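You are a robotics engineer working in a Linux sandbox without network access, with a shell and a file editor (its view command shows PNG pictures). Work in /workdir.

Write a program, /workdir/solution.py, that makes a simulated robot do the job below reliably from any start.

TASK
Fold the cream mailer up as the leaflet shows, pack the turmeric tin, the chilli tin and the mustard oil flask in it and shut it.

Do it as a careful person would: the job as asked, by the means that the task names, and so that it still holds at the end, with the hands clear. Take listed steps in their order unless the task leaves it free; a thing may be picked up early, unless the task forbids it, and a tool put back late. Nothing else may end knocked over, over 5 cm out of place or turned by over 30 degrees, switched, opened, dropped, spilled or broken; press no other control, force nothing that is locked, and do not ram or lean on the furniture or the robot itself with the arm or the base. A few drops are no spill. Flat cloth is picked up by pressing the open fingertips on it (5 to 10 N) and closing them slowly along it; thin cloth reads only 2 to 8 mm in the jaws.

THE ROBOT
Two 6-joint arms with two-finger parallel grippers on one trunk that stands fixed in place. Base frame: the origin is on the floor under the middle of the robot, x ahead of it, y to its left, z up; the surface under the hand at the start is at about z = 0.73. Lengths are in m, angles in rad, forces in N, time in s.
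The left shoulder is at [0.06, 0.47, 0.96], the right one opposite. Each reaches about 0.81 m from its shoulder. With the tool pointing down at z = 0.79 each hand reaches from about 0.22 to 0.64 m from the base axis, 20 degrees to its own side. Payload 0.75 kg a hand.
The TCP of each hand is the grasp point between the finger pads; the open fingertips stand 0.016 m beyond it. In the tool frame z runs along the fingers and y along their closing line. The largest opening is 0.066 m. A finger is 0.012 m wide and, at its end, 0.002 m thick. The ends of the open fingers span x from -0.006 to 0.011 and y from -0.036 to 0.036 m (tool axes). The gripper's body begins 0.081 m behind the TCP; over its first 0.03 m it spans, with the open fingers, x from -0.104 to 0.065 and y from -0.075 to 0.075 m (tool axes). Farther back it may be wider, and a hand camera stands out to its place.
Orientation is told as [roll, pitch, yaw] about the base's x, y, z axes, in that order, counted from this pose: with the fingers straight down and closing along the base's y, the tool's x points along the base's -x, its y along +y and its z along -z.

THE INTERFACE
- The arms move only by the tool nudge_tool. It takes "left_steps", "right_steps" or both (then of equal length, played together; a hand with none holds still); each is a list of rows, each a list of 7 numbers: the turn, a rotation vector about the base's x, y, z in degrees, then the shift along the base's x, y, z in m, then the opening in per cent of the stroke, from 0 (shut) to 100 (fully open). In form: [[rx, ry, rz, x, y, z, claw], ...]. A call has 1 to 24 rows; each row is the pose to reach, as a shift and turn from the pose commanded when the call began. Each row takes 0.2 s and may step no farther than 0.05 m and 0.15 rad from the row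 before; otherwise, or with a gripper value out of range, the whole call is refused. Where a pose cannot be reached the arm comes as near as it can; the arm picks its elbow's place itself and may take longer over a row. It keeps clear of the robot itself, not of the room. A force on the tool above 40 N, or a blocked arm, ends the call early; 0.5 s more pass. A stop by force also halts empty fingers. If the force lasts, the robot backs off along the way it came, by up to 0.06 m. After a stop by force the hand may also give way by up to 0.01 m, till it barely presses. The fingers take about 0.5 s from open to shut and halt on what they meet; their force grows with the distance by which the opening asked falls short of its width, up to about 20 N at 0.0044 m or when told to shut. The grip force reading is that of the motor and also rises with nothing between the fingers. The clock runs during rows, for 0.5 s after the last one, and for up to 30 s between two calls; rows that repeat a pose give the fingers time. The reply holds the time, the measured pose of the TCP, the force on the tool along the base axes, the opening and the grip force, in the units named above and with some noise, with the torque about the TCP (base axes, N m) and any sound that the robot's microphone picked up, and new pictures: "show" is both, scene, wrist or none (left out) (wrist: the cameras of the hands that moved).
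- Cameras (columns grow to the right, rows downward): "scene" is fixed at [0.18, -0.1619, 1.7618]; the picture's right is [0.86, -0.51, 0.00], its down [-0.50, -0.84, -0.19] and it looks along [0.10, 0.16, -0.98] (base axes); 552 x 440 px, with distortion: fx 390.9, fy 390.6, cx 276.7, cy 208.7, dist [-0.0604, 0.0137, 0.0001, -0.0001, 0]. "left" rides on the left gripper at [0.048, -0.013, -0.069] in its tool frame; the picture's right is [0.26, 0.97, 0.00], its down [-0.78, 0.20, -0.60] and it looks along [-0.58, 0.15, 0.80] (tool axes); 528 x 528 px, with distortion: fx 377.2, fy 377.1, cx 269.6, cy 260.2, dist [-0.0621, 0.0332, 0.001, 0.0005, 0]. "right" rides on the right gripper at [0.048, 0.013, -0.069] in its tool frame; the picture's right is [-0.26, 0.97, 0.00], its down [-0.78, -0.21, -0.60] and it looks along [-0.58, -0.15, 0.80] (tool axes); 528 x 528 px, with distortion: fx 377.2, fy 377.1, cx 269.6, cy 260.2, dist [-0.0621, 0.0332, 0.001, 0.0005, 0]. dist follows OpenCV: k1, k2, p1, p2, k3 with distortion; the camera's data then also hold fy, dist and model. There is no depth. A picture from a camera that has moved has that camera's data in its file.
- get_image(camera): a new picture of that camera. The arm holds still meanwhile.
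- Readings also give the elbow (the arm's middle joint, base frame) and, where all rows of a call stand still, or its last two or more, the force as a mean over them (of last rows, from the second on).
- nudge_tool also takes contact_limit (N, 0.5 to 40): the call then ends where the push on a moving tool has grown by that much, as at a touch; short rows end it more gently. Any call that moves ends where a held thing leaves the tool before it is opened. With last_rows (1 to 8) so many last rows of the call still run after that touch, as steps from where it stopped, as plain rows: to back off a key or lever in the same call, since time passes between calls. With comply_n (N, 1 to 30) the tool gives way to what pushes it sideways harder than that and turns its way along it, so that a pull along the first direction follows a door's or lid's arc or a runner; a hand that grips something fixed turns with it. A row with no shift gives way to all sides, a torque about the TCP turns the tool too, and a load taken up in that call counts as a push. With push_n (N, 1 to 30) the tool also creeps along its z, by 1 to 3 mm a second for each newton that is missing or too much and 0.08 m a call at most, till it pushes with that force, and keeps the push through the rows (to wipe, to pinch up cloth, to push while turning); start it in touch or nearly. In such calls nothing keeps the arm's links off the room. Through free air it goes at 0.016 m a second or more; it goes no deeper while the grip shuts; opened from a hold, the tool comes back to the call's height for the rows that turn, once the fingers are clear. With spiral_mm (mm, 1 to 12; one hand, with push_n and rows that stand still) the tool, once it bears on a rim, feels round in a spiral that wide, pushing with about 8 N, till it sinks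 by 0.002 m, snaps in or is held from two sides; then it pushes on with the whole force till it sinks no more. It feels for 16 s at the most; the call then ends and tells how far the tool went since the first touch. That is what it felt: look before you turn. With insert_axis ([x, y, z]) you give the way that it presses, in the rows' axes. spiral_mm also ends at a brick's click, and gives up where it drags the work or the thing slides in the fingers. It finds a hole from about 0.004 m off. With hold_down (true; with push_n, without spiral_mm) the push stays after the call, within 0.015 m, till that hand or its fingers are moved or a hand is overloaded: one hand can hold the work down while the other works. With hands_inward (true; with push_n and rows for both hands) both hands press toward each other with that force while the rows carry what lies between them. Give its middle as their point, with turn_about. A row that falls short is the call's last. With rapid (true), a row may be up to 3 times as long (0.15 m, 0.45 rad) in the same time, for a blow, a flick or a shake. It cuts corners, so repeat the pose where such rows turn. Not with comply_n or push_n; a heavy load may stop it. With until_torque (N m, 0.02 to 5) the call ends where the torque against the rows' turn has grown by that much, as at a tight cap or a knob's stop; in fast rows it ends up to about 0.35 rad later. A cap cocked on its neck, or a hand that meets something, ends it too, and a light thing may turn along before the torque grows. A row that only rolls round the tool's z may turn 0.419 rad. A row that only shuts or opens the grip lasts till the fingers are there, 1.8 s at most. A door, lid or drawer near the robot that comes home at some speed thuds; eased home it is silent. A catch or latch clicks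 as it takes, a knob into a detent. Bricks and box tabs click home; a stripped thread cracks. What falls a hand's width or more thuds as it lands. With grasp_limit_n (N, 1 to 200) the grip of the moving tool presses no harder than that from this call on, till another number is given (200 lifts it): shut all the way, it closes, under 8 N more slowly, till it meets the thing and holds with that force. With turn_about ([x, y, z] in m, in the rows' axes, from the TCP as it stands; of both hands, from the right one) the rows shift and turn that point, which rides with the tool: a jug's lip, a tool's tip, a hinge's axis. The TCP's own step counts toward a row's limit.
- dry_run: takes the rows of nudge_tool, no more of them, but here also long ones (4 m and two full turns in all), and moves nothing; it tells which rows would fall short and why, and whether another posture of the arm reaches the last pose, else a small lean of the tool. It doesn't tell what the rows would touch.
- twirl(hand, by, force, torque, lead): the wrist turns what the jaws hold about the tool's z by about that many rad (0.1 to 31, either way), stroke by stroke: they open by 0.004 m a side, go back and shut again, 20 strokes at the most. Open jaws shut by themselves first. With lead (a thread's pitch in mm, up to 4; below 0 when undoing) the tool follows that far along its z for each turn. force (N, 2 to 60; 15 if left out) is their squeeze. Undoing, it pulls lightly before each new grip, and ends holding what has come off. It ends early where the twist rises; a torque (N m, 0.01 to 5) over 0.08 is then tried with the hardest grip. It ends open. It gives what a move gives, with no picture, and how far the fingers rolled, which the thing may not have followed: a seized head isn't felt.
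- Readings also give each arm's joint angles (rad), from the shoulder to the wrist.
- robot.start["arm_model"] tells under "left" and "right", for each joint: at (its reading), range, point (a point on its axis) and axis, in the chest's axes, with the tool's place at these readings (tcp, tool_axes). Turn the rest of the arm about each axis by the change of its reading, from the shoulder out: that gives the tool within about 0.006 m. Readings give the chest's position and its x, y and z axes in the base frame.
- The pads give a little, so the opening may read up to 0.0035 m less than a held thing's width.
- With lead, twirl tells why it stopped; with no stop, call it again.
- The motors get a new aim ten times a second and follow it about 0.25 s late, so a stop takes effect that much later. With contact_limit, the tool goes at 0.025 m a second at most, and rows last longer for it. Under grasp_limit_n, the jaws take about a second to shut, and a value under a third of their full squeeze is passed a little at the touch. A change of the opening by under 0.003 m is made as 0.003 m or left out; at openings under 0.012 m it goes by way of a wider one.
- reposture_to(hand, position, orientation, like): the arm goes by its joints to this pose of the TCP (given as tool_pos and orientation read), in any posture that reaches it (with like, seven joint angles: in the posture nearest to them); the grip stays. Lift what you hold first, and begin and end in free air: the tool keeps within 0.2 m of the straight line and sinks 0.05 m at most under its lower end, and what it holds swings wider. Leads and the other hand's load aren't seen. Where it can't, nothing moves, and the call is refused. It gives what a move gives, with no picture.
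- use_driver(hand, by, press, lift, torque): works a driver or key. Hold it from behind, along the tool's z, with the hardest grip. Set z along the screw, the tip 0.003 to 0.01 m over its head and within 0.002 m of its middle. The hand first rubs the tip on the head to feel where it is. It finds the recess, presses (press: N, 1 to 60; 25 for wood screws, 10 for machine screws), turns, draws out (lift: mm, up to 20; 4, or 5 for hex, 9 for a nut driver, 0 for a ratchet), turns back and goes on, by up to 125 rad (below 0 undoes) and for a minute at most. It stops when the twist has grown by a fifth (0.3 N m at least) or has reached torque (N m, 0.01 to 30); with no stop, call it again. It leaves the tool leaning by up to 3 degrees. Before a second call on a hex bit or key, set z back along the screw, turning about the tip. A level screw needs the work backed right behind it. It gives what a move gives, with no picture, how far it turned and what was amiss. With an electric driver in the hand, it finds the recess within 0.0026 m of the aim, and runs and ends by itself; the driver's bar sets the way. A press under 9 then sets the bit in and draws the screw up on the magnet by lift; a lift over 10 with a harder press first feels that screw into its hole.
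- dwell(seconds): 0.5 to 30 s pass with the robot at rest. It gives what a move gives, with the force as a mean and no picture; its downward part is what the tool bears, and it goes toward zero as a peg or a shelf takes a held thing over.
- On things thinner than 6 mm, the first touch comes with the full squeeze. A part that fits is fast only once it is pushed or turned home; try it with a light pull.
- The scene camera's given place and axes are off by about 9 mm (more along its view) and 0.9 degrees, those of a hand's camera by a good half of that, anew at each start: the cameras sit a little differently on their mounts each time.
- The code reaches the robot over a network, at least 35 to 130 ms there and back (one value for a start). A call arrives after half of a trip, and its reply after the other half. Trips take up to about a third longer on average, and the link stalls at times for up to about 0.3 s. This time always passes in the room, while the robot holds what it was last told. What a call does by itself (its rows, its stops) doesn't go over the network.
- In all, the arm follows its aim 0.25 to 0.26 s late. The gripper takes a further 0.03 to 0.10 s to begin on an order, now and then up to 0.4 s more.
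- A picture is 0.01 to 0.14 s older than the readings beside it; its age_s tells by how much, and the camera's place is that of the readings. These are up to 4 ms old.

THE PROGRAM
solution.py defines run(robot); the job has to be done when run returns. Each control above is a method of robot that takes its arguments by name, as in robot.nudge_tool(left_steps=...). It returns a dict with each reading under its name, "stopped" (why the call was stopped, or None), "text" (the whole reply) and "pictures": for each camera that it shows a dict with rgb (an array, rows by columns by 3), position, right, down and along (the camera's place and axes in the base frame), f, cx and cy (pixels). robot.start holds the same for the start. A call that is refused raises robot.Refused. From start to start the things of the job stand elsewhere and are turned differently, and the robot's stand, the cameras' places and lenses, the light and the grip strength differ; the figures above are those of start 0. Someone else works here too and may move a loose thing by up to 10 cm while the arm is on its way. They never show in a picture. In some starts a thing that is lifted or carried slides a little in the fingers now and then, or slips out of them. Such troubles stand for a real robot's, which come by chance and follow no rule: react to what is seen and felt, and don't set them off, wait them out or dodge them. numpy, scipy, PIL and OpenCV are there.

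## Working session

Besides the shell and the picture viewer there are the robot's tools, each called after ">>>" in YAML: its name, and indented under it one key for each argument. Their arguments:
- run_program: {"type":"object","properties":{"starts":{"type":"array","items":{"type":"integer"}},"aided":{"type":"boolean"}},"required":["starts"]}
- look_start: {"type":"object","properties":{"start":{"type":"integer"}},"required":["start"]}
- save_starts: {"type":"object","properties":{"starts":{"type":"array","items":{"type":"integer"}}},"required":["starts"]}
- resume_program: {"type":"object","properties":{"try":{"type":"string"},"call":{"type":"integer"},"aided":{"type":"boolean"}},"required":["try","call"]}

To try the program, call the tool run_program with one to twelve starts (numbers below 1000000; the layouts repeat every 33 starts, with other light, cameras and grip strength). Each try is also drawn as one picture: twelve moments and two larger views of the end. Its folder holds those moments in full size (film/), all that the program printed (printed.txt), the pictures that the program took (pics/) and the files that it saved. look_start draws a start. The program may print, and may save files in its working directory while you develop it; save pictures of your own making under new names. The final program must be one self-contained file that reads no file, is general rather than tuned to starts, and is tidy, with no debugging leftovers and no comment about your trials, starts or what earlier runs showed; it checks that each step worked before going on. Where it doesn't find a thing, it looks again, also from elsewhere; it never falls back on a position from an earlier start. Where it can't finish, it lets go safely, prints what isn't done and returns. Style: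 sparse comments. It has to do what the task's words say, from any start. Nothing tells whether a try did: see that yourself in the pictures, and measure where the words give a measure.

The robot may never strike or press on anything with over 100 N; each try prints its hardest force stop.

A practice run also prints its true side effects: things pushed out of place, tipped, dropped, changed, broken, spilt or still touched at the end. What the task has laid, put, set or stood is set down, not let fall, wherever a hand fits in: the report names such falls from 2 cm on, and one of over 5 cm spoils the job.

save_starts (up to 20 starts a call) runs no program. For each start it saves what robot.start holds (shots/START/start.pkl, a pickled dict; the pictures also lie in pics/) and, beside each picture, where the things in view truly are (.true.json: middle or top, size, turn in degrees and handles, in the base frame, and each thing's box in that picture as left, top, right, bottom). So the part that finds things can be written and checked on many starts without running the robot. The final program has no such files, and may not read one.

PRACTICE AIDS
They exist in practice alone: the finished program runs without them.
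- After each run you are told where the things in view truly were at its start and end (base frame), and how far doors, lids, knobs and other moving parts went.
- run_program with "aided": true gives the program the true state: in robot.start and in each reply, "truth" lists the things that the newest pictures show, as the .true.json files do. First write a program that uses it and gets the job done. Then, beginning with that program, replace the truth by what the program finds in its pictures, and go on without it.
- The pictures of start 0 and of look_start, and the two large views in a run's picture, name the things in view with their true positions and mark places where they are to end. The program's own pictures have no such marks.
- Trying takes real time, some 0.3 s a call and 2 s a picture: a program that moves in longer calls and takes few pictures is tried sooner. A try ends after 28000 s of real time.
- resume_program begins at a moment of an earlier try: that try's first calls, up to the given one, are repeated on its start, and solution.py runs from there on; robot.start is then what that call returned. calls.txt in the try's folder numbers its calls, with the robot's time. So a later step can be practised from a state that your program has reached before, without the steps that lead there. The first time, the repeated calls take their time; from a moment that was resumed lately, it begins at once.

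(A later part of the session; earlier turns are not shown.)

```bash
cd /workdir; cat dev/a_core.py
```

```text
"""Fold a roll-end mailer, pack two tins and a flask in it and shut it.

Lengths are in mm and angles in degrees, except for joint angles and at the robot's interface.
"""
import contextlib
import itertools
import re
from collections import Counter, namedtuple

import cv2
import numpy as np
from scipy.optimize import least_squares
from scipy.spatial.transform import Rotation

D = np.pi / 180
HANDS = ('left', 'right')
SIDE = {'left': 1, 'right': -1}
OTHER = {'left': 'right', 'right': 'left'}
DOWN = np.diag([-1., 1., -1.])
STROKE = 66.
FINGER = np.array([(-1.5, 0, 15.5), (8.5, 0, 15.5), (-1.5, 1.8, 15.5), (8.5, 1.8, 15.5),
                   (-24, 2, -42), (30, 2, -42), (-24, 23, -42), (30, 23, -42)])
BOARD_Z = 742.
CARD = 1.5


class Trouble(Exception):
    pass


# ---------------------------------------------------------------- geometry

def vec(*v):
    return np.array(v, float)


def unit(v):
    return v / (np.linalg.norm(v, axis=-1, keepdims=True) + 1e-12)


def sin(a):
    return np.sin(a * D)


def cos(a):
    return np.cos(a * D)


def rx(a):
    c, s = cos(a), sin(a)
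    return np.array([[1, 0, 0], [0, c, -s], [0, s, c]])


def ry(a):
    c, s = cos(a), sin(a)
    return np.array([[c, 0, s], [0, 1, 0], [-s, 0, c]])


def rz(a):
    c, s = cos(a), sin(a)
    return np.array([[c, -s, 0], [s, c, 0], [0, 0, 1]])


def turn(v):
    return cv2.Rodrigues(np.asarray(v, float) * D)[0]


def turn_of(R):
    return Rotation.from_matrix(R).as_rotvec() / D


def shifted(pose, x):
    return pose[0] + x[:3], turn(x[3:6]) @ pose[1]


def lean(azimuth, tilt, spin=0):
    """Fingers down, spun about the vertical, then leaning so that they point toward the azimuth."""
    return rz(azimuth) @ ry(-tilt) @ rz(spin - azimuth) @ DOWN


# ---------------------------------------------------------------- arms

UPPER, FORE, WRIST = vec(59.5, 0, 300), 300., 199.8
Q_LOW = vec(-3.05, -1.81, 0.04, -3.05, -1.83, -3.05)
Q_HIGH = vec(3.05, 1.22, 3.10, 3.05, 2.19, 3.05)
STIFFNESS = vec(150, 250, 230, 40, 130, 10)
ARM_SPREAD = np.r_[[1.5] * 6, [6.] * 3, [.5] * 3, 4, 4, 1.5, .4, .4]


def shoulder(hand):
    return vec(60, 470 * SIDE[hand], 960)


def forward(hand, q):
    s, a = -SIDE[hand], q / D
    A = rz(s * a[0]) @ ry(a[1])
    B = A @ ry(a[2])
    R = B @ rz(s * a[3]) @ ry(a[4]) @ rz(s * a[5])
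    return shoulder(hand) + A @ UPPER + B[:, 2] * FORE + R[:, 2] * WRIST, R


def inverse(hand, p, R):
    s = -SIDE[hand]
    w = p - R[:, 2] * WRIST - shoulder(hand)
    upper, crank = np.linalg.norm(UPPER), np.arctan2(UPPER[0], UPPER[2])
    c = (w @ w - upper ** 2 - FORE ** 2) / (2 * upper * FORE)
    if abs(c) > 1:
        return None
    bend, waist = np.arccos(c), np.arctan2(w[1], w[0])
    lift = np.arctan2(np.hypot(w[0], w[1]), w[2]) - np.arctan2(FORE * np.sin(bend), upper + FORE * c) - crank
    M = (rz(waist / D) @ ry((lift + bend + crank) / D)).T @ R
    return vec(s * waist, lift, bend + crank, s * np.arctan2(M[1, 2], M[0, 2]),
               np.arccos(np.clip(M[2, 2], -1, 1)), s * np.arctan2(M[2, 1], -M[2, 0]))


def sag_and_play(q):
    """How far each joint rests off its command under gravity, and the half width of its friction band."""
    lift, fore = q[1], q[1] + q[2]
    hand = np.sin(fore) * np.cos(q[4]) + np.cos(fore) * np.sin(q[4]) * np.cos(q[3])
    elbow = 3.43 * np.sin(fore) + .79 * hand
    torque = elbow + 5.97 * np.sin(lift) + .99 * np.cos(lift)
    sag = vec(0, .21 * torque - .05, .25 + .025 * elbow, 0, .12 * hand, 0)
    return sag * D, vec(.17, .41 + .1 * torque, .4, .18, .27, .19) * D


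class Arm:
    """One arm with its calibration: joint offsets, camera mount and foot."""

    def __init__(self, hand, start):
        self.hand = hand
        p, R = self.read_pose(start)
        c, Rc = given_pose(start['pictures'][hand])
        self.mount = R.T @ (c - p), R.T @ Rc
        self.cal = np.zeros(17)
        self.command, self.anchored = None, False
        self.heading = np.zeros(6)
        self.update(start)
        self.goal, self.load = self.q, np.zeros(6)
        self.claw, self.push, self.finger = self.gap, np.zeros(3), 0

    def read_pose(self, reply):
        R = Rotation.from_euler('xyz', reply[self.hand + '_orientation']).as_matrix() @ DOWN
        return 1000 * vec(*reply[self.hand + '_tool_pos']), R

    def update(self, reply):
        q = vec(*reply[self.hand + '_joint angles'])[[0, 1, 3, 4, 5, 6]]
        fine = inverse(self.hand, *self.read_pose(reply))
        self.q = (q + fine) / 2 if fine is not None and np.abs(fine - q).max() < .006 else q
        self.gap = 1000 * reply[self.hand + '_finger_gap']
        self.force = vec(*reply[self.hand + '_force'])

    def halt(self):
        """After a stop the robot commands the pose that keeps the arm where it is; that is known only roughly."""
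        self.command = Pose(*forward(self.hand, self.q - .85 * sag_and_play(self.q)[0]), self.gap)
        self.anchored = False

    def stand(self):
        self.halt()
        self.goal, self.push, self.heading, self.load = self.q, np.zeros(3), np.zeros(6), np.zeros(6)

    def pose(self, q=None, cal=None):
        cal = self.cal if cal is None else cal
        p, R = forward(self.hand, (self.q if q is None else q) + cal[:6] * D)
        foot, o = turn([cal[15], cal[16], 0]), shoulder(self.hand)
        return o + foot @ (p - o) + cal[12:15], foot @ R

    def camera(self, q=None, cal=None):
        p, R = self.pose(q, cal)
        c, Rc = shifted(self.mount, (self.cal if cal is None else cal)[6:12])
        return p + R @ c, R @ Rc

    def solve(self, p, R):
        foot, o = turn([self.cal[15], self.cal[16], 0]), shoulder(self.hand)
        q = inverse(self.hand, o + foot.T @ (p - self.cal[12:15] - o), foot.T @ R)
        if q is None:
            return None
        q = q - self.cal[:6] * D
        return q if (q > Q_LOW + .03).all() and (q < Q_HIGH - .03).all() and q[2] > .36 else None

    def reach(self, pose):
        """The joints for a pose; at the limit of its reach the hand leans a little about the fingertip."""
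        tip = tip_point(pose.gap, pose.finger)
        axis = unit(np.cross(pose.R[:, 2], pose.p - shoulder(self.hand)))
        for angle in np.arange(0, 10.1, .5):
            R = turn(axis * angle) @ pose.R
            q = self.solve(pose.p + (pose.R - R) @ tip, R)
            if q is not None:
                return q
        raise Trouble(f'the {self.hand} hand cannot reach its place')

    def give(self, q, point, force):
        """The joints' deflection under a force that the hand exerts at a point."""
        p, R = self.pose(q)
        local = R.T @ (point - p)
        moved = [self.pose(q + dq) for dq in np.eye(6) * 1e-4]
        return np.array([(m[0] + m[1] @ local - point) @ force for m in moved]) * 10 / STIFFNESS

    def drive(self, q, load=np.zeros(6)):
        """The joint command that brings the soft joints to q: their friction opposes motion and a growing load."""
        sag, play = sag_and_play(q)
        sign = np.sign(load)
        growth = np.maximum(np.abs(load) - np.maximum(sign * self.load, 0), 0)
        self.heading = np.clip(self.heading + (q - self.goal + sign * growth) / (.12 * D), -1, 1)
        self.goal, self.load = q, load
        return q + load - sag + .9 * play * self.heading

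    def order(self, q, pose):
        """The pose to command so that the hand comes to the given one, with the push that it asks for."""
        load = self.give(q, pose.p + pose.R @ tip_point(pose.gap, pose.finger), pose.push) if pose.push.any() else np.zeros(6)
        self.claw, self.push, self.finger = pose.gap, pose.push, pose.finger
        return Pose(*forward(self.hand, self.drive(q, load)), pose.gap)


# ---------------------------------------------------------------- cameras

def given_pose(pic):
    u, _, vt = np.linalg.svd(np.array([pic['right'], pic['down'], pic['along']], float).T)
    return 1000 * vec(*pic['position']), u @ vt


class View:
    """A picture, its colours balanced on the blue board, with the camera's pose and the hand's that carries it."""

    def __init__(self, pic, pose, q=None, hand=None):
        self.rgb = np.ascontiguousarray(pic['rgb'])
        self.soft = cv2.GaussianBlur(self.rgb.astype(np.float32), (0, 0), .7)
        board = self.soft[is_blue(self.soft)]
        if len(board) > 5000:
            self.soft *= vec(85, 102, 121) / np.percentile(board, 65, axis=0)
        self.K = np.array([[pic['f'], 0, pic['cx']], [0, pic.get('fy', pic['f']), pic['cy']], [0, 0, 1.]])
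        self.dist = vec(*pic.get('dist', [0] * 5))
        self.size = vec(*self.rgb.shape[1::-1])
        self.pose, self.q, self.hand = pose, q, hand

    def project(self, P, pose=None):
        c, R = self.pose if pose is None else pose
        X = (P - c) @ R
        z = np.maximum(X[..., 2], .1)
        x, y = X[..., 0] / z, X[..., 1] / z
        k1, k2, p1, p2, k3 = self.dist
        r2 = np.minimum(x * x + y * y, 2.)
        g = 1 + r2 * (k1 + r2 * (k2 + r2 * k3))
        u = x * g + 2 * p1 * np.clip(x * y, -2, 2) + p2 * (r2 + 2 * np.minimum(x * x, 2))
        v = y * g + 2 * p2 * np.clip(x * y, -2, 2) + p1 * (r2 + 2 * np.minimum(y * y, 2))
        return np.stack([u, v], -1) * self.K[[0, 1], [0, 1]] + self.K[:2, 2]

    def on_plane(self, uv, z):
        n = cv2.undistortPoints(np.array(uv, float).reshape(-1, 1, 2), self.K, self.dist).reshape(-1, 2)
        rays = np.c_[n, np.ones(len(n))] @ self.pose[1].T
        return self.pose[0] + rays * ((z - self.pose[0][2]) / rays[:, 2])[:, None]

    def sample(self, uv, image=None):
        uv = np.clip(uv, -1e4, 1e4).astype(np.float32)
        return cv2.remap(self.soft if image is None else image, uv[..., 0], uv[..., 1], cv2.INTER_LINEAR)

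    def inside(self, uv, margin=6):
        return ((uv > margin) & (uv < self.size - 1 - margin)).all(-1)

    def covered(self):
        """Where the robot hides the view: the fingers of the camera's own hand, or else whatever is dark."""
        if self.hand is None:
            dark = ((self.soft.max(-1) < 75) & ~is_blue(self.soft)).astype(np.uint8)
            return cv2.dilate(cv2.morphologyEx(dark, cv2.MORPH_OPEN, np.ones((4, 4))), np.ones((7, 7))) > 0
        mask = np.zeros(self.soft.shape[:2], np.uint8)
        for finger in (1, -1):
            outline = np.linspace(FINGER[:4], FINGER[4:], 12).reshape(-1, 3) + [0, self.hand.gap / 2, 0]
            uv = self.project(self.hand.p + outline * [1, finger, 1] @ self.hand.R.T)
            cv2.fillConvexPoly(mask, cv2.convexHull(np.clip(uv, -2e3, 2e3).astype(np.int32)), 1)
        return cv2.dilate(mask, np.ones((17, 17))) > 0

    def mask(self, corners):
        """The part of the picture that shows a patch of the board's plane."""
        grid = np.mgrid[1.5:self.size[1]:4, 1.5:self.size[0]:4]
        points = self.on_plane(grid[::-1].reshape(2, -1).T, BOARD_Z)[:, None, :2] - corners
        edges = np.roll(corners, -1, 0) - corners
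        sides = points[..., 0] * edges[:, 1] - points[..., 1] * edges[:, 0]
        within = ((sides > 0).all(1) | (sides < 0).all(1)).reshape(grid.shape[1:])
        return cv2.resize(within.astype(np.float32), self.rgb.shape[1::-1])

    def from_above(self, xs, ys, z, image=None):
        X, Y = np.meshgrid(xs, ys, indexing='ij')
        return self.sample(self.project(np.stack([X, Y, np.full(X.shape, z)], -1)), image)


def is_blue(c):
    return (c[..., 2] > 1.15 * c[..., 0]) & (c[..., 2] > 32)


def is_cream(c):
    return (c[..., 0] > .97 * c[..., 2]) & (c[..., 0] > 90) & (c[..., 2] > .6 * c[..., 0])


# ---------------------------------------------------------------- the flat blank

HALF_BLANK = np.array([
    (-103.1, 10.5), (-103.1, 89), (-101.6, 89.2), (-100.2, 110.4), (-85.7, 135.5), (-57.1, 135.5), (-53.6, 132),
    (-53.1, 91), (-52, 91), (-52, 145), (-49, 145.2), (-46, 198.4), (46, 198.4), (49, 145.2), (52, 145), (52, 91),
    (53.1, 91), (53.6, 132), (57.1, 135.5), (85.7, 135.5), (100.2, 110.4), (101.6, 89.2), (103, 89), (105.2, 82.1),
    (107.6, 93.9), (116.3, 105.2), (129, 115.9), (147.4, 126.8), (183.3, 126.8), (198.5, 83.8), (202.9, 84),
    (202.9, 78.7), (231.9, 78.8), (239.5, 75.6), (246.5, 69.8), (249.4, 60.3), (249.4, 0)])
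BLANK = np.r_[HALF_BLANK, HALF_BLANK[::-1] * [1, -1]]


def blank_edges():
    points, normals = [], []
    for i in (0, 2, 3, 4, 9, 10, 11, 12, 13, 18, 19, 20, 24, 25, 26, 27, 28, 31, 32, 33, 34, 35):
        if i in (9, 13):
            continue
        a, b = HALF_BLANK[i], HALF_BLANK[i + 1]
        length, t = np.linalg.norm(b - a), unit(b - a)
        for d in np.arange(3, length - 2, 4.):
            for s in (1, -1):
                points.append([*((a + t * d) * [1, s]), 0])
                normals.append([-t[1], t[0] * s, 0])
    return np.array(points), np.array(normals)


def match_blank(view, centre, reach, yaws):
    """Coarse place (x, y, yaw) of the flat blank in the view, with the share of it that was seen."""
    step = 3.
    xs = centre[0] + np.arange(-140 - reach, 290 + reach, step)
    ys = centre[1] + np.arange(-240 - reach, 240 + reach, step)
    top = view.from_above(xs, ys, BOARD_Z + CARD)
    seen = is_cream(top).astype(np.float32) - is_blue(top)
    best = (-1, None)
    for yaw in yaws:
        shape = np.zeros((int(430 / step), int(480 / step)), np.uint8)
        corners = (BLANK @ rz(yaw)[:2, :2].T + [140, 240]) / step
        cv2.fillPoly(shape, [np.round(corners[:, ::-1] * 16).astype(np.int32)], 1, shift=4)
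        ring = cv2.dilate(shape, np.ones((9, 9), np.uint8)) - shape
        rim = shape - cv2.erode(shape, np.ones((9, 9), np.uint8))
        pattern = rim.astype(np.float32) - ring
        _, score, _, (j, i) = cv2.minMaxLoc(cv2.matchTemplate(seen, pattern, cv2.TM_CCORR) / np.abs(pattern).sum())
        if score > best[0]:
            best = score, vec(xs[i] + 140, ys[j] + 240, yaw)
    return best


def find_board(view, place):
    """The corners of the blue board on which the blank lies."""
    xs, ys = place[0] + np.arange(-250, 450, 2.), place[1] + np.arange(-550, 550, 2.)
    top = view.from_above(xs, ys, BOARD_Z)
    blue = cv2.morphologyEx((is_blue(top) & (top[..., 2] > 70)).astype(np.uint8), cv2.MORPH_OPEN, np.ones((7, 7)))
    _, parts, stats, _ = cv2.connectedComponentsWithStats(blue)
    large = np.isin(parts, 1 + np.flatnonzero(stats[1:, 4] > 600)).astype(np.uint8)
    return cv2.boxPoints(cv2.minAreaRect(cv2.findNonZero(large)))[:, ::-1] * 2 + [xs[0], ys[0]]


def find_leaflet(view, place):
    """The x at which the leaflet, which stands behind the board, is in the flat blank's way."""
    xs, ys = place[0] + np.arange(264, 420, 2.), place[1] + np.arange(-90, 91, 4.)
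    top = view.from_above(xs, ys, BOARD_Z)
    pale = (top[..., 2] > .75 * top[..., 0]) & (top[..., 0] > 110) & ~is_blue(top)
    return min(xs[pale.mean(1) > .12], default=xs[-1]) + 10


def edge_profiles(view, pose, P, along, out, reach):
    uv = view.project(P, pose)
    t = unit(view.project(P + along, pose) - uv)
    n = np.c_[t[:, 1], -t[:, 0]]
    n *= np.where(((view.project(P + out, pose) - uv) * n).sum(1) < 0, -1, 1)[:, None]
    d = np.arange(-reach - 5, reach + 5.01, .5)
    return uv, n, d, view.sample(uv[:, None] + n[:, None] * d[None, :, None])


def peak(d, slope, score):
    i, k = np.arange(len(score)), np.clip(score.argmax(1), 1, len(d) - 2)
    a, b, c = slope[i, k - 1], slope[i, k], slope[i, k + 1]
    return d[k] + .5 * np.clip((a - c) / (2 * (a - 2 * b + c) - 1e-9), -1, 1), score[i, k]


def fit_camera(view, place):
    """The camera's pose from the outline of the blank that lies at place, and the pose's information matrix."""
    P, N = blank_edges()
    P, N = P @ rz(place[2]).T + [place[0], place[1], BOARD_Z + CARD], N @ rz(place[2]).T
    pose = view.pose
    for reach in (20, 14, 8, 4, 3, 2):
        uv, n, d, colour = edge_profiles(view, pose, P, np.cross([0, 0, 1], N), N, reach)
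        slope = -np.gradient(colour[..., 0], axis=1) * 2
        wanted = np.zeros(slope.shape, bool)
        wanted[:, 10:-10] = is_blue(colour)[:, 20:] & is_cream(colour)[:, 4:-16]
        offset, strength = peak(d, slope, slope * wanted)
        ok = (strength > 8) & view.inside(uv)
        if ok.sum() < 40:
            return None
        found = (uv + n * offset[:, None])[ok]
        for _ in range(3):
            e, *others = [((view.project(P[ok], shifted(pose, x)) - found) * n[ok]).sum(1)
                          for x in np.r_[np.zeros((1, 6)), np.eye(6) * .01]]
            J = (np.array(others) - e).T / .01
            w = 1 / (1 + (e / max(.4, reach / 5)) ** 2)
            H = J.T @ (J * w[:, None]) + np.diag([.1] * 3 + [.3] * 3) * (reach ** 2 / 4 if reach > 4 else .01)
            pose = shifted(pose, -np.linalg.solve(H, J.T @ (w * e)))
    return (pose, H / .4 ** 2) if np.median(np.abs(e)) < .5 else None


def locate_camera(view, place, reach):
    score, seen = match_blank(view, place, reach, place[2] + np.arange(-8, 9, 2))
    if score < .08:
        return None
    R = rz(place[2] - seen[2])
    view.pose = R @ (view.pose[0] - [*seen[:2], 0]) + [*place[:2], 0], R @ view.pose[1]
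    return fit_camera(view, place)


# ---------------------------------------------------------------- motion

def tip_point(gap, finger):
    """Middle of a fingertip's inner edge in the tool frame; finger is +1 or -1, or 0 for between the two."""
    return vec(3.5, finger * gap / 2, 15.5)


Pose = namedtuple('Pose', 'p R gap push finger', defaults=(STROKE, np.zeros(3), 0))


def at(tip, R, gap=0., finger=0, push=(0, 0, 0)):
    return Pose(tip - R @ tip_point(gap, finger), R, gap, vec(*push), finger)


def between(a, b, u):
    p, gap, push, finger = (a[i] + (b[i] - a[i]) * u for i in (0, 2, 3, 4))
    return Pose(p, turn(turn_of(b.R @ a.R.T) * u) @ a.R, gap, push, finger)


class Robot:
    def __init__(self, robot):
        self.robot = robot
        self.arms = {h: Arm(h, robot.start) for h in HANDS}
        self.scene_pose = given_pose(robot.start['pictures']['scene'])
        self.reply = robot.start
        self.heard = ''

    def call(self, control, **arguments):
        try:
            self.take(getattr(self.robot, control)(**arguments))
        except self.robot.Refused as refusal:
            for arm in self.arms.values():
                arm.stand()
            raise Trouble(f'the robot refused a move: {refusal}')

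    def take(self, reply):
        self.reply = reply
        for arm in self.arms.values():
            arm.update(reply)
        self.heard += ' '.join(line for line in reply['text'].split('\n') if line.startswith('heard'))

    def aimed(self, hand):
        arm = self.arms[hand]
        return Pose(*arm.pose(arm.goal), arm.claw, arm.push, arm.finger)

    def anchor(self, hand, pose):
        """Move by the joints to an absolute pose, which makes the commanded pose known."""
        arm = self.arms[hand]
        q = arm.reach(pose)
        arm.goal, arm.push = arm.q, np.zeros(3)
        drive = arm.drive(q)
        p, R = forward(hand, drive)
        self.call('reposture_to', hand=hand, position=(p / 1000).tolist(), like=np.insert(drive, 2, 0).tolist(),
                  orientation=Rotation.from_matrix(R @ DOWN).as_euler('xyz').tolist())
        arm.command, arm.anchored = Pose(p, R, arm.claw), True

    def swing(self, hand, pose):
        """The way to a pose by the joints, which takes the wrist round on the side that is free."""
        arm = self.arms[hand]
        q = arm.reach(pose)
        n = int(np.ceil(np.abs(q - arm.goal).max() / .5 + .01))
        start = self.aimed(hand)
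        return [between(start, pose, u)._replace(R=arm.pose(arm.goal + (q - arm.goal) * u)[1])
                for u in np.arange(1, n + 1) / n]

    def move(self, speed=100., settle=0, holding=False, **paths):
        """Take the hands through their lists of (position, axes, gap), which are played together."""
        paths = {h: [self.aimed(h)] + (p if isinstance(p, list) else [p]) for h, p in paths.items()}
        count = max(len(p) for p in paths.values())
        rows = {h: [] for h in paths}
        for i in range(1, count):
            legs = {h: (p[min(i - 1, len(p) - 1)], p[min(i, len(p) - 1)]) for h, p in paths.items()}
            size = max(max(np.linalg.norm(b[0] - a[0]), 4 * np.linalg.norm(turn_of(b[1] @ a[1].T)), abs(b[2] - a[2]) / 2)
                       for a, b in legs.values())
            load = max(np.linalg.norm(b.push) - np.linalg.norm(a.push) for a, b in legs.values())
            n = max(1, int(np.ceil(max(size / (.2 * speed), load / 5) - .05)))
            for h, (a, b) in legs.items():
                rows[h] += [between(a, b, (k + 1) / n) for k in range(n)]
        joints = {h: [self.arms[h].reach(r) for r in rows[h]] for h in rows}
        orders = [{h: self.arms[h].order(joints[h][i], rows[h][i]) for h in rows} for i in range(len(next(iter(rows.values()))))]
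        self.play(orders + orders[-1:] * settle, holding)

    def short_steps(self, orders):
        steps = [{h: self.arms[h].command for h in orders[0]}]
        for now in orders:
            last = steps[-1]
            n = 1 + int(max(max(np.linalg.norm(now[h].p - last[h].p) / 49, np.linalg.norm(turn_of(now[h].R @ last[h].R.T)) / 8.5)
                            for h in now))
            steps += [{h: between(last[h], now[h], (k + 1) / n) for h in now} for k in range(n)]
        return steps[1:]

    def shortfall(self, hands):
        """What the robot says of rows that it could not reach. A near miss is let pass."""
        text = self.reply['text']
        misses = np.array(re.findall(r'short by ([\d.]+) m and ([\d.]+) rad', text), float)
        if misses.size and (misses < [.007, .04]).all():
            for h in hands:
                self.arms[h].anchored = False
            return ''
        return next((line for line in text.split('\n') if re.search(r'\brow \d', line)), '')

    def play(self, orders, holding):
        """Run the orders. Card that folds away between the jaws counts as a slip, which matters only while holding."""
        slips = 0
        while orders:
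            orders = self.short_steps(orders)
            batch, steps = orders[:24], {}
            for h in batch[0]:
                first, self.arms[h].command = self.arms[h].command, batch[-1][h]
                steps[h + '_steps'] = [[*turn_of(o[h].R @ first.R.T).tolist(), *((o[h].p - first.p) / 1000).tolist(),
                                        float(np.clip(100 * o[h].gap / STROKE, 0, 100))] for o in batch]
            self.call('nudge_tool', **steps)
            why = self.reply['stopped'] or self.shortfall(batch[0])
            if not why:
                orders = orders[24:]
            elif 'left the tool' in why and not holding and slips < 6:
                slips += 1
                row = re.search(r'row (\d+)', why)
                still = {h: arm.command for h, arm in self.arms.items()}
                orders = [{**still, **o} for o in orders[min(int(row[1]), len(batch)) - 1 if row else 0:]]
                for arm in self.arms.values():
                    arm.halt()
            else:
                for arm in self.arms.values():
                    arm.stand()
                raise Trouble(f'a move ended early: {why}')

    def withdraw(self):
        """Open the hands a little where they are, and raise them."""
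        poses = {h: self.aimed(h) for h in HANDS}
        for rise in (0, 110):
            try:
                self.move(60, 2, **{h: Pose(p.p + [0, 0, np.clip(BOARD_Z + 230 - p.p[2], 0, rise)], p.R,
                                            min(STROKE, self.arms[h].gap + 12)) for h, p in poses.items()})
            except Trouble as trouble:
                print(trouble)

    def wait(self, seconds):
        self.call('dwell', seconds=seconds)

    def look(self, camera):
        pic = self.robot.get_image(camera=camera)['pictures'][camera]
        if camera == 'scene':
            return View(pic, self.scene_pose)
        arm = self.arms[camera]
        c, Rc = given_pose(pic)
        R = Rc @ arm.mount[1].T
        q = inverse(camera, c - R @ arm.mount[0], R)
        q = q if q is not None and np.abs(q - arm.q).max() < .03 else arm.q
        return View(pic, arm.camera(q), q, Pose(*arm.pose(q), arm.gap))
```

```bash
cd /workdir; cat dev/b_cal.py dev/c_box.py dev/d_see.py dev/e_items.py
```

```text
# ---------------------------------------------------------------- calibration

def parked(hand, aside=0):
    return Pose(vec(300, (360 + aside) * SIDE[hand], 970), DOWN)


def looking_at(arm, target, R, distance):
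    c, Rc = arm.mount
    return Pose(target - R @ (c + unit(Rc[:, 2] + [.08, -.06 * SIDE[arm.hand], .06]) * distance), R)


def fit_arms(bot, shots, place):
    """Fit both arms' calibrations, and the frame that they share, to camera poses seen from the blank."""
    floor = np.diag([.2 ** 2] * 3 + [.04 ** 2] * 3)
    weights = [np.linalg.cholesky(np.linalg.inv(np.linalg.inv(H) + floor)).T for _, _, _, H in shots]
    origin = vec(place[0], place[1], 0)

    def moved(pose, x):
        return rz(x[2]) @ (pose[0] - origin) + origin + [x[0], x[1], 0], rz(x[2]) @ pose[1]

    def errors(x):
        cal = {'left': x[:17], 'right': x[17:34]}
        e = [x / np.r_[ARM_SPREAD, ARM_SPREAD, 20, 20, 1.5]]
        for (hand, view, pose, _), w in zip(shots, weights):
            (c, R), (c0, R0) = bot.arms[hand].camera(view.q, cal[hand]), moved(pose, x[34:])
            e.append(w @ np.r_[c - c0, cv2.Rodrigues(R @ R0.T)[0][:, 0] / D])
        return np.concatenate(e)

    fit = least_squares(errors, np.zeros(37), method='lm', x_scale=1., max_nfev=400)
    x = fit.x
    bot.arms['left'].cal, bot.arms['right'].cal = x[:17], x[17:34]
    bot.scene_pose = moved(bot.scene_pose, x[34:])
    return place + x[34:], np.linalg.norm(fit.fun[37:].reshape(-1, 6), axis=1)


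def look_round(bot, hand, place):
    """Pictures of the blank from many postures of an arm, each with the camera's pose and its information matrix."""
    arm, s, found = bot.arms[hand], SIDE[hand], []
    for x, y, azimuth, tilt, spin, distance in (
            (20, 90, -90, 30, 0, 260), (20, 70, -90, 5, -90, 250), (20, 110, -50, 5, -45, 210),
            (10, 110, 0, -20, 0, 240), (90, 100, 0, 5, 0, 220), (30, 70, -50, 25, 85, 270), (0, 100, -60, 15, 45, 210)):
        target = vec(max(place[0], 310) + x, place[1] + y * s, BOARD_Z)
        options = [looking_at(arm, target + [-.5 * k, s * k, 0], lean(azimuth * s, tilt + k / 5, spin * s), distance)
                   for k in (0, 15, 30, 45, 60, 75)]
        options = [o for o in options if arm.solve(o.p + [8, -8 * s, 0], o.R) is not None]
        if not options:
            continue
        with contextlib.suppress(Trouble):
            bot.move(140, 2, **{hand: options[0]})
            view = bot.look(hand)
            if seen := locate_camera(view, place, 45):
                found.append((hand, view, *seen))
    bot.move(140, **{hand: parked(hand)})
    return found


def calibrate(bot):
    """Find the flat blank and calibrate on it. Returns its place and the views, the scene's last."""
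    for aside in (0, 60, 120):
        bot.scene_pose = given_pose(bot.robot.start['pictures']['scene'])
        for h in HANDS:
            bot.arms[h].cal = np.zeros(17)
            bot.anchor(h, parked(h, aside))
        scene = bot.look('scene')
        score, place = match_blank(scene, vec(350, -50), 210, np.arange(-30, 31, 2))
        seen = fit_camera(scene, place) if score > .3 else None
        if seen is None:
            continue
        bot.scene_pose = seen[0]
        shots = look_round(bot, 'left', place) + look_round(bot, 'right', place)
        if min(sum(hand == h for hand, *_ in shots) for h in HANDS) < 4:
            continue
        place, misfit = fit_arms(bot, shots, place)
        print('calibration', place, misfit.round(1))
        if misfit.max() < 6:
            for hand, view, _, _ in shots:
                view.pose = bot.arms[hand].camera(view.q)
            scene.pose = bot.scene_pose
            return place, [View(bot.robot.start['pictures']['scene'], scene.pose), *(shot[1] for shot in shots), scene]
    raise Trouble('the flat mailer was not found')


# ---------------------------------------------------------------- the mailer

Panel = namedtuple('Panel', 'parent pivot axis outline')


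def panels():
    """The blank's panels as they lie flat, with x toward the lid. The base can rock up about its back crease."""
    def both(half):
        return half + [(x, -y) for x, y in half[::-1]]

    found = {
        'base': Panel('board', (51, 0), (0, 1, 0), both([(-51, 91), (51, 91)])),
        'front': Panel('base', (-51, 0), (0, 1, 0), both([(-103.1, 88), (-51, 88)])),
        'back': Panel('base', (51, 0), (0, -1, 0), both([(51, 88), (103, 88)])),
        'lid': Panel('back', (103, 0), (0, -1, 0), both([(103, 82.5), (203, 82.5)])),
        'tuck': Panel('lid', (203, 0), (0, -1, 0),
                      both([(203, 78.7), (231.9, 78.8), (239.5, 75.6), (246.5, 69.8), (249.4, 60.3)]))}
    ear = [(53.1, 88), (53.6, 132), (57.1, 135.5), (85.7, 135.5), (100.2, 110.4), (101.6, 88)]
    wing = [(105.2, 82.5), (107.6, 93.9), (116.3, 105.2), (129, 115.9), (147.4, 126.8), (183.3, 126.8), (198.9, 82.5)]
    for hand, s in SIDE.items():
        for name, parent, pivot, outline in (
                ('front ear', 'front', 88, [(-x, y) for x, y in ear]),
                ('back ear', 'back', 88, ear),
                ('wing', 'lid', 82.5, wing),
                ('outer', 'base', 91, [(-52, 91), (-52, 143), (52, 143), (52, 91)]),
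                ('top', f'{hand} outer', 143, [(-50, 143), (-50, 148), (50, 148), (50, 143)]),
                ('inner', f'{hand} top', 148, [(-49, 148), (-46, 198.4), (46, 198.4), (49, 148)])):
            found[f'{hand} {name}'] = Panel(parent, (0, pivot * s), (s, 0, 0), [(x, y * s) for x, y in outline])
    return found


PANELS = panels()


class Box:
    """Where the mailer lies (x, y, yaw) and how far each of its creases is folded."""

    def __init__(self, place):
        self.place = vec(*place)
        self.folds = dict.fromkeys(PANELS, 0.)
        self.locked = set()

    def frames(self):
        found = {'board': (vec(*self.place[:2], BOARD_Z), rz(self.place[2]))}
        for name, fold in self.folds.items():
            parent, pivot, axis, _ = PANELS[name]
            (p, R), o, T = found[parent], vec(*pivot, 1), rx(fold * axis[0]) if axis[0] else ry(fold * axis[1])
            found[name] = p + R @ (o - T @ o), R @ T
        return {name: found[name] for name in PANELS}

    def side_folds(self, hand):
        return self.folds[f'{hand} outer'], self.folds[f'{hand} top'] + self.folds[f'{hand} inner']

    def side_edge(self, hand):
        """How far out from its crease, and how high, the free edge of a side wall is."""
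        angles = np.cumsum([self.folds[f'{hand} {part}'] for part in ('outer', 'top', 'inner')])
        return cos(angles) @ [52, 5, 50.4], sin(angles) @ [52, 5, 50.4]

    def point(self, x, y, z):
        return rz(self.place[2]) @ vec(x, y, z) + [*self.place[:2], BOARD_Z]

    def local(self, hand, p):
        return (p - self.point(0, 0, 0)) @ rz(self.place[2]) * [1, SIDE[hand], 1]

    def pose(self, hand, tip, slant, gap=0., finger=0, push=(0, 0, 0)):
        """A hand's pose in the mailer's frame, told as for the left hand; the right hand's is its mirror image.

        slant is how far the fingers point off the vertical toward x and toward y, and their spin.
        """
        s, R = SIDE[hand], rz(self.place[2])
        mirror = vec(1, s, 1)
        axes = lean(np.arctan2(slant[1] * s, slant[0]) / D, np.hypot(slant[0], slant[1]), slant[2] * s)
        return at(self.point(*(mirror * tip)), R @ axes, gap, finger * s, R @ (mirror * push))


# ---------------------------------------------------------------- seeing the mailer

HINGES = list(PANELS)[1:]
WAYS = 12


def panel_edges():
    """Points along the panels' edges, with their panel, direction and outward way, and each panel's bounding lines."""
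    def on_hinge(name, point):
        _, pivot, axis, _ = PANELS[name]
        return abs((point - pivot) @ np.abs(axis[1::-1])) < 2.2

    rows, bounds = [], np.zeros((len(PANELS), 10, 3))
    for k, (name, panel) in enumerate(PANELS.items()):
        corners = vec(*panel.outline)
        for i, (a, b) in enumerate(zip(corners, np.roll(corners, -1, 0))):
            length, t = np.linalg.norm(b - a), unit(b - a)
            out = vec(t[1], -t[0]) * np.sign(vec(t[1], -t[0]) @ (a - corners.mean(0)))
            bounds[k, i] = *out, -out @ a
            if not any(p.parent == name and on_hinge(n, a) and on_hinge(n, b) for n, p in PANELS.items()):
                crease = k > 0 and on_hinge(name, a) and on_hinge(name, b)
                count = max(1, round(length / 5))
                rows += [(k, crease, *(a + t * length * (j + .5) / count), 1, *t, 0, *out, 0) for j in range(count)]
    rows = np.array(rows)
    return rows[:, 0].astype(int), rows[:, 1] > 0, rows[:, 2:].reshape(-1, 3, 3), bounds


EDGE_PANEL, EDGE_IS_CREASE, EDGE_AXES, BOUNDS = panel_edges()
CORNERS = np.array([[(*panel.outline[min(i, len(panel.outline) - 1)], 1) for i in range(10)] for panel in PANELS.values()])


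class Shape:
    """The mailer's panels and edges in the base frame."""

    def __init__(self, box):
        self.p, self.R = map(np.array, zip(*box.frames().values()))
        self.points, self.along, self.out = np.einsum('nij,nkj->kni', self.R[EDGE_PANEL], EDGE_AXES)
        self.points += self.p[EDGE_PANEL]
        self.corners = self.p[:, None] + CORNERS @ self.R.transpose(0, 2, 1)
        folds = np.abs(vec(*box.folds.values()))
        shown = vec(*[not (name in box.locked and 'ear' in name) for name in PANELS])
        self.weight = np.where(EDGE_IS_CREASE, .6 * np.clip(folds / 40 - .25, 0, 1)[EDGE_PANEL], 1) * shown[EDGE_PANEL]

    def hidden(self, eye, points):
        local = (np.r_[[eye], points] - self.p[:, None]) @ self.R
        ray, local = local[:, :1] - local[:, 1:], local[:, 1:]
        share = (1 - local[..., 2]) / (ray[..., 2] + 1e-9)
        hit = local + ray * share[..., None]
        hit[..., 2] = 1
        within = (BOUNDS @ hit.transpose(0, 2, 1)).max(1) < .5
        return (within & (share < 1) & (share * np.linalg.norm(eye - points, axis=1) > 2.5)).any(0)

    def visible(self, eye):
        """An edge whose cut is turned away from the eye shows the rim of its near face."""
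        normal, to_eye = self.R[EDGE_PANEL, :, 2], eye - self.points
        away = ((self.out * to_eye).sum(1) < 0) | EDGE_IS_CREASE
        return self.points + normal * (CARD / 2 * away * np.sign((normal * to_eye).sum(1)))[:, None]


class Sight:
    """What a view shows: where there is card (+1) and board or table (-1), and how strong an edge runs in each direction."""

    def __init__(self, view, board):
        self.view, self.pose, self.covered = view, view.pose, view.covered()
        red, blue = view.soft[..., 0], view.soft[..., 2]
        card = (red > .97 * blue) & (blue > .52 * red) & (red > 45)
        wood, on_board = (blue < .56 * red) & (red > 90), view.mask(board)
        self.card = ((card.astype(np.float32) - is_blue(view.soft)) * on_board - wood * (1 - on_board)) * ~self.covered
        self.worth = 1 if view.hand else 3
        logs = np.log(view.rgb[..., ::2].astype(np.float32) + 15)
        v, u = np.mgrid[-7:8, -7:8]
        self.edges = []
        for angle in np.arange(WAYS) * 180 / WAYS:
            along, across = u * cos(angle) + v * sin(angle), v * cos(angle) - u * sin(angle)
            kernel = across * np.exp(-along ** 2 / 18 - across ** 2 / 1.3)
            slope = (cv2.filter2D(logs, -1, kernel / (kernel * across).sum()) ** 2).mean(-1)
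            self.edges.append(cv2.GaussianBlur(slope / (slope + .05 ** 2), (0, 0), 1.))
        self.edges = np.concatenate(self.edges)

    def strength(self, uv, way):
        return self.view.sample(uv + np.stack([0 * way, way * self.view.size[1]], -1)[:, None], self.edges)

    def trace(self, shape):
        """The edge points that the view should show: their numbers, pixels, steps in pixels and directions."""
        view = self.view
        points = shape.visible(view.pose[0])
        uv = view.project(points)
        k = np.flatnonzero(view.inside(uv) & (shape.weight > 0))
        k = k[~self.covered[uv[k, 1].astype(int), uv[k, 0].astype(int)]]
        k = k[~shape.hidden(view.pose[0], shape.points[k])]
        step = (view.project(points[k] + shape.along[k]) - uv[k]) * 5
        return k, uv[k], step, np.round(np.arctan2(step[:, 1], step[:, 0]) / np.pi * WAYS).astype(int) % WAYS

    def silhouette(self, shape):
        mask = np.zeros(self.card.shape, np.uint8)
        for outline in np.round(np.clip(self.view.project(shape.corners), -2e3, 2e3) * 16).astype(np.int32):
            cv2.fillConvexPoly(mask, outline, 1, shift=4)
        return mask

    def score(self, shape, slack):
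        k, uv, step, way = self.trace(shape)
        total = cv2.sumElems(cv2.copyTo(self.card, self.silhouette(shape)))[0] / 5
        if len(k):
            length, t = np.linalg.norm(step, axis=1), unit(step)
            found = self.strength(uv[:, None] + t[:, None, ::-1] * [1, -1] * vec(-slack, 0, slack)[:, None], way).max(1)
            (u, v), (tu, tv) = uv.T.astype(np.float32), t.T.astype(np.float32)
            i, j = np.nonzero((np.abs(u[:, None] - u) < 9) & (np.abs(v[:, None] - v) < 9))
            du, dv = u[i] - u[j], v[i] - v[j]
            same = ((np.abs(du * tu[j] + dv * tv[j]) < length[j] / 2 + .01) & (np.abs(dv * tu[j] - du * tv[j]) < 2 + slack)
                    & (np.abs(tu[i] * tu[j] + tv[i] * tv[j]) > .95))
            doubles = np.bincount(j, same, len(k))
            total += ((found - .4) * length * shape.weight[k] / np.maximum(doubles, 1)).sum()
        return total * self.worth


def shift_box(sight, box, reach):
    """Move the mailer to where its outline best covers the card in the scene view."""
    view, start, best = sight.view, box.place, (-np.inf, None)
    card = cv2.copyMakeBorder(sight.card, *[reach] * 4, cv2.BORDER_CONSTANT, value=0)
    middle = view.project(box.point(0, 0, 25))
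    for yaw in np.arange(-reach, reach + 1, 3) * .7:
        box.place = start + [0, 0, yaw]
        mask = sight.silhouette(Shape(box))
        x, y, w, h = cv2.boundingRect(mask)
        scores = cv2.matchTemplate(card[y:y + h + 2 * reach, x:x + w + 2 * reach],
                                   mask[y:y + h, x:x + w].astype(np.float32), cv2.TM_CCORR)
        _, score, _, spot = cv2.minMaxLoc(scores)
        if score > best[0]:
            best = score, vec(*view.on_plane(middle + spot - reach, BOARD_Z + 25)[0, :2], box.place[2])
    box.place = best[1]


def support(sights, box, slack=1.5):
    shape = Shape(box)
    return sum(sight.score(shape, slack) for sight in sights)


def chain_moves(names):
    """Changes of hinges that follow each other, singly and such that the last panel stays about where it is."""
    return [{name: 1} for name in names] + [{a: 1, b: -k} for a, b in zip(names, names[1:]) for k in (1, 2)]


def place_moves(box):
    """Changes of place, also such that the upright walls lean to keep their tops where they are."""
    moves = [{'x': 1}, {'y': 1}, {'yaw': .5}]
    if box.folds['front'] > 50:
        moves += [{'x': 1, 'front': -1.1}]
        if box.folds['back'] > 50:
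            moves += [{'x': 1, 'back': .45}, {'x': 1, 'front': -1.1, 'back': .45}, {'x': 1, 'front': -1.1, 'back': 1.1, 'lid': -1.1}]
    return [move for move in moves if box.locked.isdisjoint(move)]


def climb(sights, box, moves, steps):
    """Make moves for as long as the views bear the model out better."""
    best, state = support(sights, box), (box.place, box.folds)
    for step in steps:
        for _ in range(8):
            before = best
            for move, size in itertools.product(moves, (step, -step)):
                box.place = state[0] + size * vec(*[move.get(key, 0) for key in ('x', 'y', 'yaw')])
                box.folds = {name: fold + size * move.get(name, 0) for name, fold in state[1].items()}
                if (new := support(sights, box)) > best + 2 * step:
                    best, state = new, (box.place, box.folds)
            if best == before:
                break
    box.place, box.folds = state
    return best


def choose(sights, box, options):
    """Take that one of the optional angles which, after a little change, the views bear out best."""
    def score(option):
        box.folds = {**box.folds, **option}
        return support(sights, box, 2.5)

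    found = []
    for option in sorted(options, key=score)[-3:]:
        box.folds = {**box.folds, **option}
        found.append((climb(sights, box, chain_moves([name for name in option if name != 'base']), (4, 2)), box.folds))
    box.folds = max(found, key=lambda f: f[0])[1]


def refine(sights, box, names, reaches):
    """Fit place and hinges to the nearest edges, while each camera may lie a little off its reading."""
    start = np.r_[box.place, [box.folds[n] for n in names], np.zeros(3 * len(sights))]
    spread = np.r_[10, 10, 4, np.full(len(names), 2.), np.full(3 * len(sights), 1.)]

    def apply(x):
        box.place = x[:3].copy()
        box.folds.update(zip(names, x[3:]))
        for sight, offset in zip(sights, x[3 + len(names):].reshape(-1, 3)):
            sight.view.pose = sight.pose[0] + offset, sight.pose[1]
        return Shape(box)

    x = start.copy()
    for reach in reaches:
        shape, marks = apply(x), []
        for sight in sights:
            k, uv, step, way = sight.trace(shape)
            if not len(k):
                continue
            n, d = unit(step)[:, ::-1] * [1, -1], np.arange(-reach - 1, reach + 1.1, .5)
            profile = sight.strength(uv[:, None] + n[:, None] * d[:, None], way)
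            crest = (profile >= np.roll(profile, 1, 1)) & (profile >= np.roll(profile, -1, 1)) & (np.abs(d) <= reach)
            offset, strength = peak(d, profile, profile * crest * np.exp(-.5 * (d / reach) ** 2))
            weight = np.clip(strength - .25, 0, 1) * shape.weight[k] * np.minimum(np.linalg.norm(step, axis=1), 8) / 8
            marks.append((sight.view, k, n, offset, weight / (1 + (2 * offset / reach) ** 2)))
        if not marks:
            return

        def pixels(shape):
            return np.concatenate([(view.project(shape.points[k]) * n).sum(1) for view, k, n, _, _ in marks])

        now = pixels(shape)
        J = np.array([pixels(apply(x + dx)) - now for dx in np.eye(len(x)) * .01]).T / .01
        offset, weight = (np.concatenate([m[i] for m in marks]) for i in (3, 4))
        x += np.linalg.solve(J.T @ (J * weight[:, None]) + np.diag(spread ** -2.),
                             J.T @ (weight * offset) - (x - start) / spread ** 2)
    apply(x)


def angles_to_try(name):
    if name.endswith('outer'):
        hand = name.split()[0]
        return [{name: a, f'{hand} top': b / 2, f'{hand} inner': b / 2} for a in range(0, 91, 10) for b in range(0, 181, 20)]
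    if name == 'back':
        return ([{'base': 0, 'back': a, 'lid': b} for a in range(0, 111, 5) for b in (0, 15)]
                + [{'base': a, 'back': a, 'lid': 0} for a in range(10, 50, 5)])
    return [{name: a} for a in range(-20, 96 if name == 'lid' else 136, 5)]


def fit_box(views, board, box, hoped):
    """Bring the model into line with the views, the scene's last, after an attempt to fold hinges to the hoped angles.

    Returns the share of the model's outline that is filled with card.
    """
    sights = [Sight(view, board) for view in views]
    found, start = [], (box.place, box.folds)
    for change in ({}, hoped) if hoped else ({},):
        box.place, box.folds = start[0], {**start[1], **change}
        shift_box(sights[-1], box, 51)
        found.append((climb(sights, box, place_moves(box), (8, 4, 2)), box.place, box.folds))
    _, box.place, box.folds = max(found, key=lambda f: f[0])
    free = [name for name in HINGES if name not in box.locked]
    for _ in range(2):
        for name in hoped:
            if not name.endswith(('top', 'inner')):
                choose(sights, box, angles_to_try(name))
        for chain in (['front'], ['back', 'lid']):
            if box.folds[chain[0]] > 10:
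                climb(sights, box, chain_moves([name for name in chain if name in free]), (3, 1.5))
        climb(sights, box, place_moves(box), (6, 2, 1))
        refine(sights, box, free, (3, 2, 2))
    inside = [sight.card[sight.silhouette(Shape(box)) > 0] for sight in sights]
    return min((card > 0).sum() / ((card != 0).sum() + 20) for card in inside if len(card))


# ---------------------------------------------------------------- seeing the tins and the flask

Item = namedtuple('Item', 'name hand width height slot roll')
TURMERIC = Item('turmeric tin', 'left', 41, 26, 50, 12)
CHILLI = Item('chilli tin', 'left', 41, 26, -53, -14)
FLASK = Item('mustard oil flask', 'right', 34, 21, 0, 0)
ITEMS = TURMERIC, CHILLI, FLASK
Spot = namedtuple('Spot', 'centre yaw')


def label_edge(item, yaw):
    """Pairs of points round the item's white label: one on its coloured rim, and one on the label."""
    if item is FLASK:
        rows = np.array([(x, 11 * s, 0, s) for s in (1, -1) for x in np.linspace(-17, 17, 9)]
                        + [(20.2 * s, y, s, 0) for s in (1, -1) for y in np.linspace(-8, 8, 5)])
        points, out = rows[:, :2], rows[:, 2:]
    else:
        out = np.array([(cos(a), sin(a)) for a in range(0, 360, 12)])
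        points = 17.7 * out
    return np.stack([points + 1.7 * out, points - 2.2 * out]) @ rz(yaw)[:2, :2].T


def rough_places(view, item, tint, bounds):
    """The few places (x, y, yaw) that look most like the item's label."""
    xs, ys = (np.arange(*b, 2.) for b in bounds)
    top, yaws, scores = view.from_above(xs, ys, BOARD_Z + item.height, tint), range(0, 180, 15 if item is FLASK else 180), []
    for yaw in yaws:
        rim, label = (np.histogram2d(*points.T, [np.arange(-27, 28, 2)] * 2)[0] for points in label_edge(item, yaw))
        scores.append(cv2.filter2D(np.minimum(top, .3), -1, rim) - cv2.filter2D(np.abs(top), -1, label))
    best = np.max(scores, axis=0)
    for _ in range(8):
        j, i = cv2.minMaxLoc(best)[3]
        yield xs[i], ys[j], yaws[np.argmax([score[i, j] for score in scores])]
        cv2.circle(best, (j, i), 6, -100, -1)


def find_items(view, bounds):
    """Where the items lie that a view shows within the bounds (x, y). Only ratios count, so that shadows do no harm."""
    r, g, b = view.soft.transpose(2, 0, 1)
    red, yellow, green, pale = (r - g) / (r + 15), (g - b) / (r + 15), (g - np.maximum(r, b)) / (g + 15), np.log(b + 15)

    def read(image, points, z):
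        return view.sample(view.project(np.insert(points, 2, BOARD_Z + z, axis=-1)), image)

    found = {}
    for item in ITEMS:
        tint, z, best = red - np.abs(yellow) if item is CHILLI else 1.5 * yellow - red.clip(0), item.height, 0
        for place in rough_places(view, item, tint, bounds):
            turns = range(-12, 13, 2) if item is FLASK else [0]
            tries = np.array(list(itertools.product(turns, range(-4, 5), range(-4, 5))))[:, [1, 2, 0]] + place
            rim, label = np.repeat(np.stack([label_edge(item, place[2] + a) for a in turns], 1), 81, 1) + tries[:, None, :2]
            contrast = np.minimum((read(tint, rim, z) - read(tint, label, z).clip(0)) / .06,
                                  (read(pale, label, z) - read(pale, rim, z)) / .15)
            scores = (contrast.clip(0) / (1 + np.abs(contrast))).mean(1)
            weights = np.exp(40 * (scores - scores.max()))
            *centre, yaw = weights @ tries / weights.sum()
            inside = centre + label_edge(item, yaw)[1] * vec(.2, .45, .7)[:, None, None]
            sure = (contrast[scores.argmax()] / .7).clip(0, 1).mean() > .84 and np.percentile(read(red, inside, z), 85) < .19
            if item is FLASK:
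                way = vec(cos(yaw), sin(yaw))
                cap = (read(green, centre + np.arange(29, 38)[:, None] * [[way], [-way]], 15).mean(1) * [1, -1]).sum()
                centre, yaw, sure = centre + 7 * way * np.sign(cap), yaw + 180 * (cap < 0), sure and abs(cap) > .04
            if sure and scores.max() > best:
                found[item], best = Spot(vec(*centre), yaw), scores.max()
    return found
```

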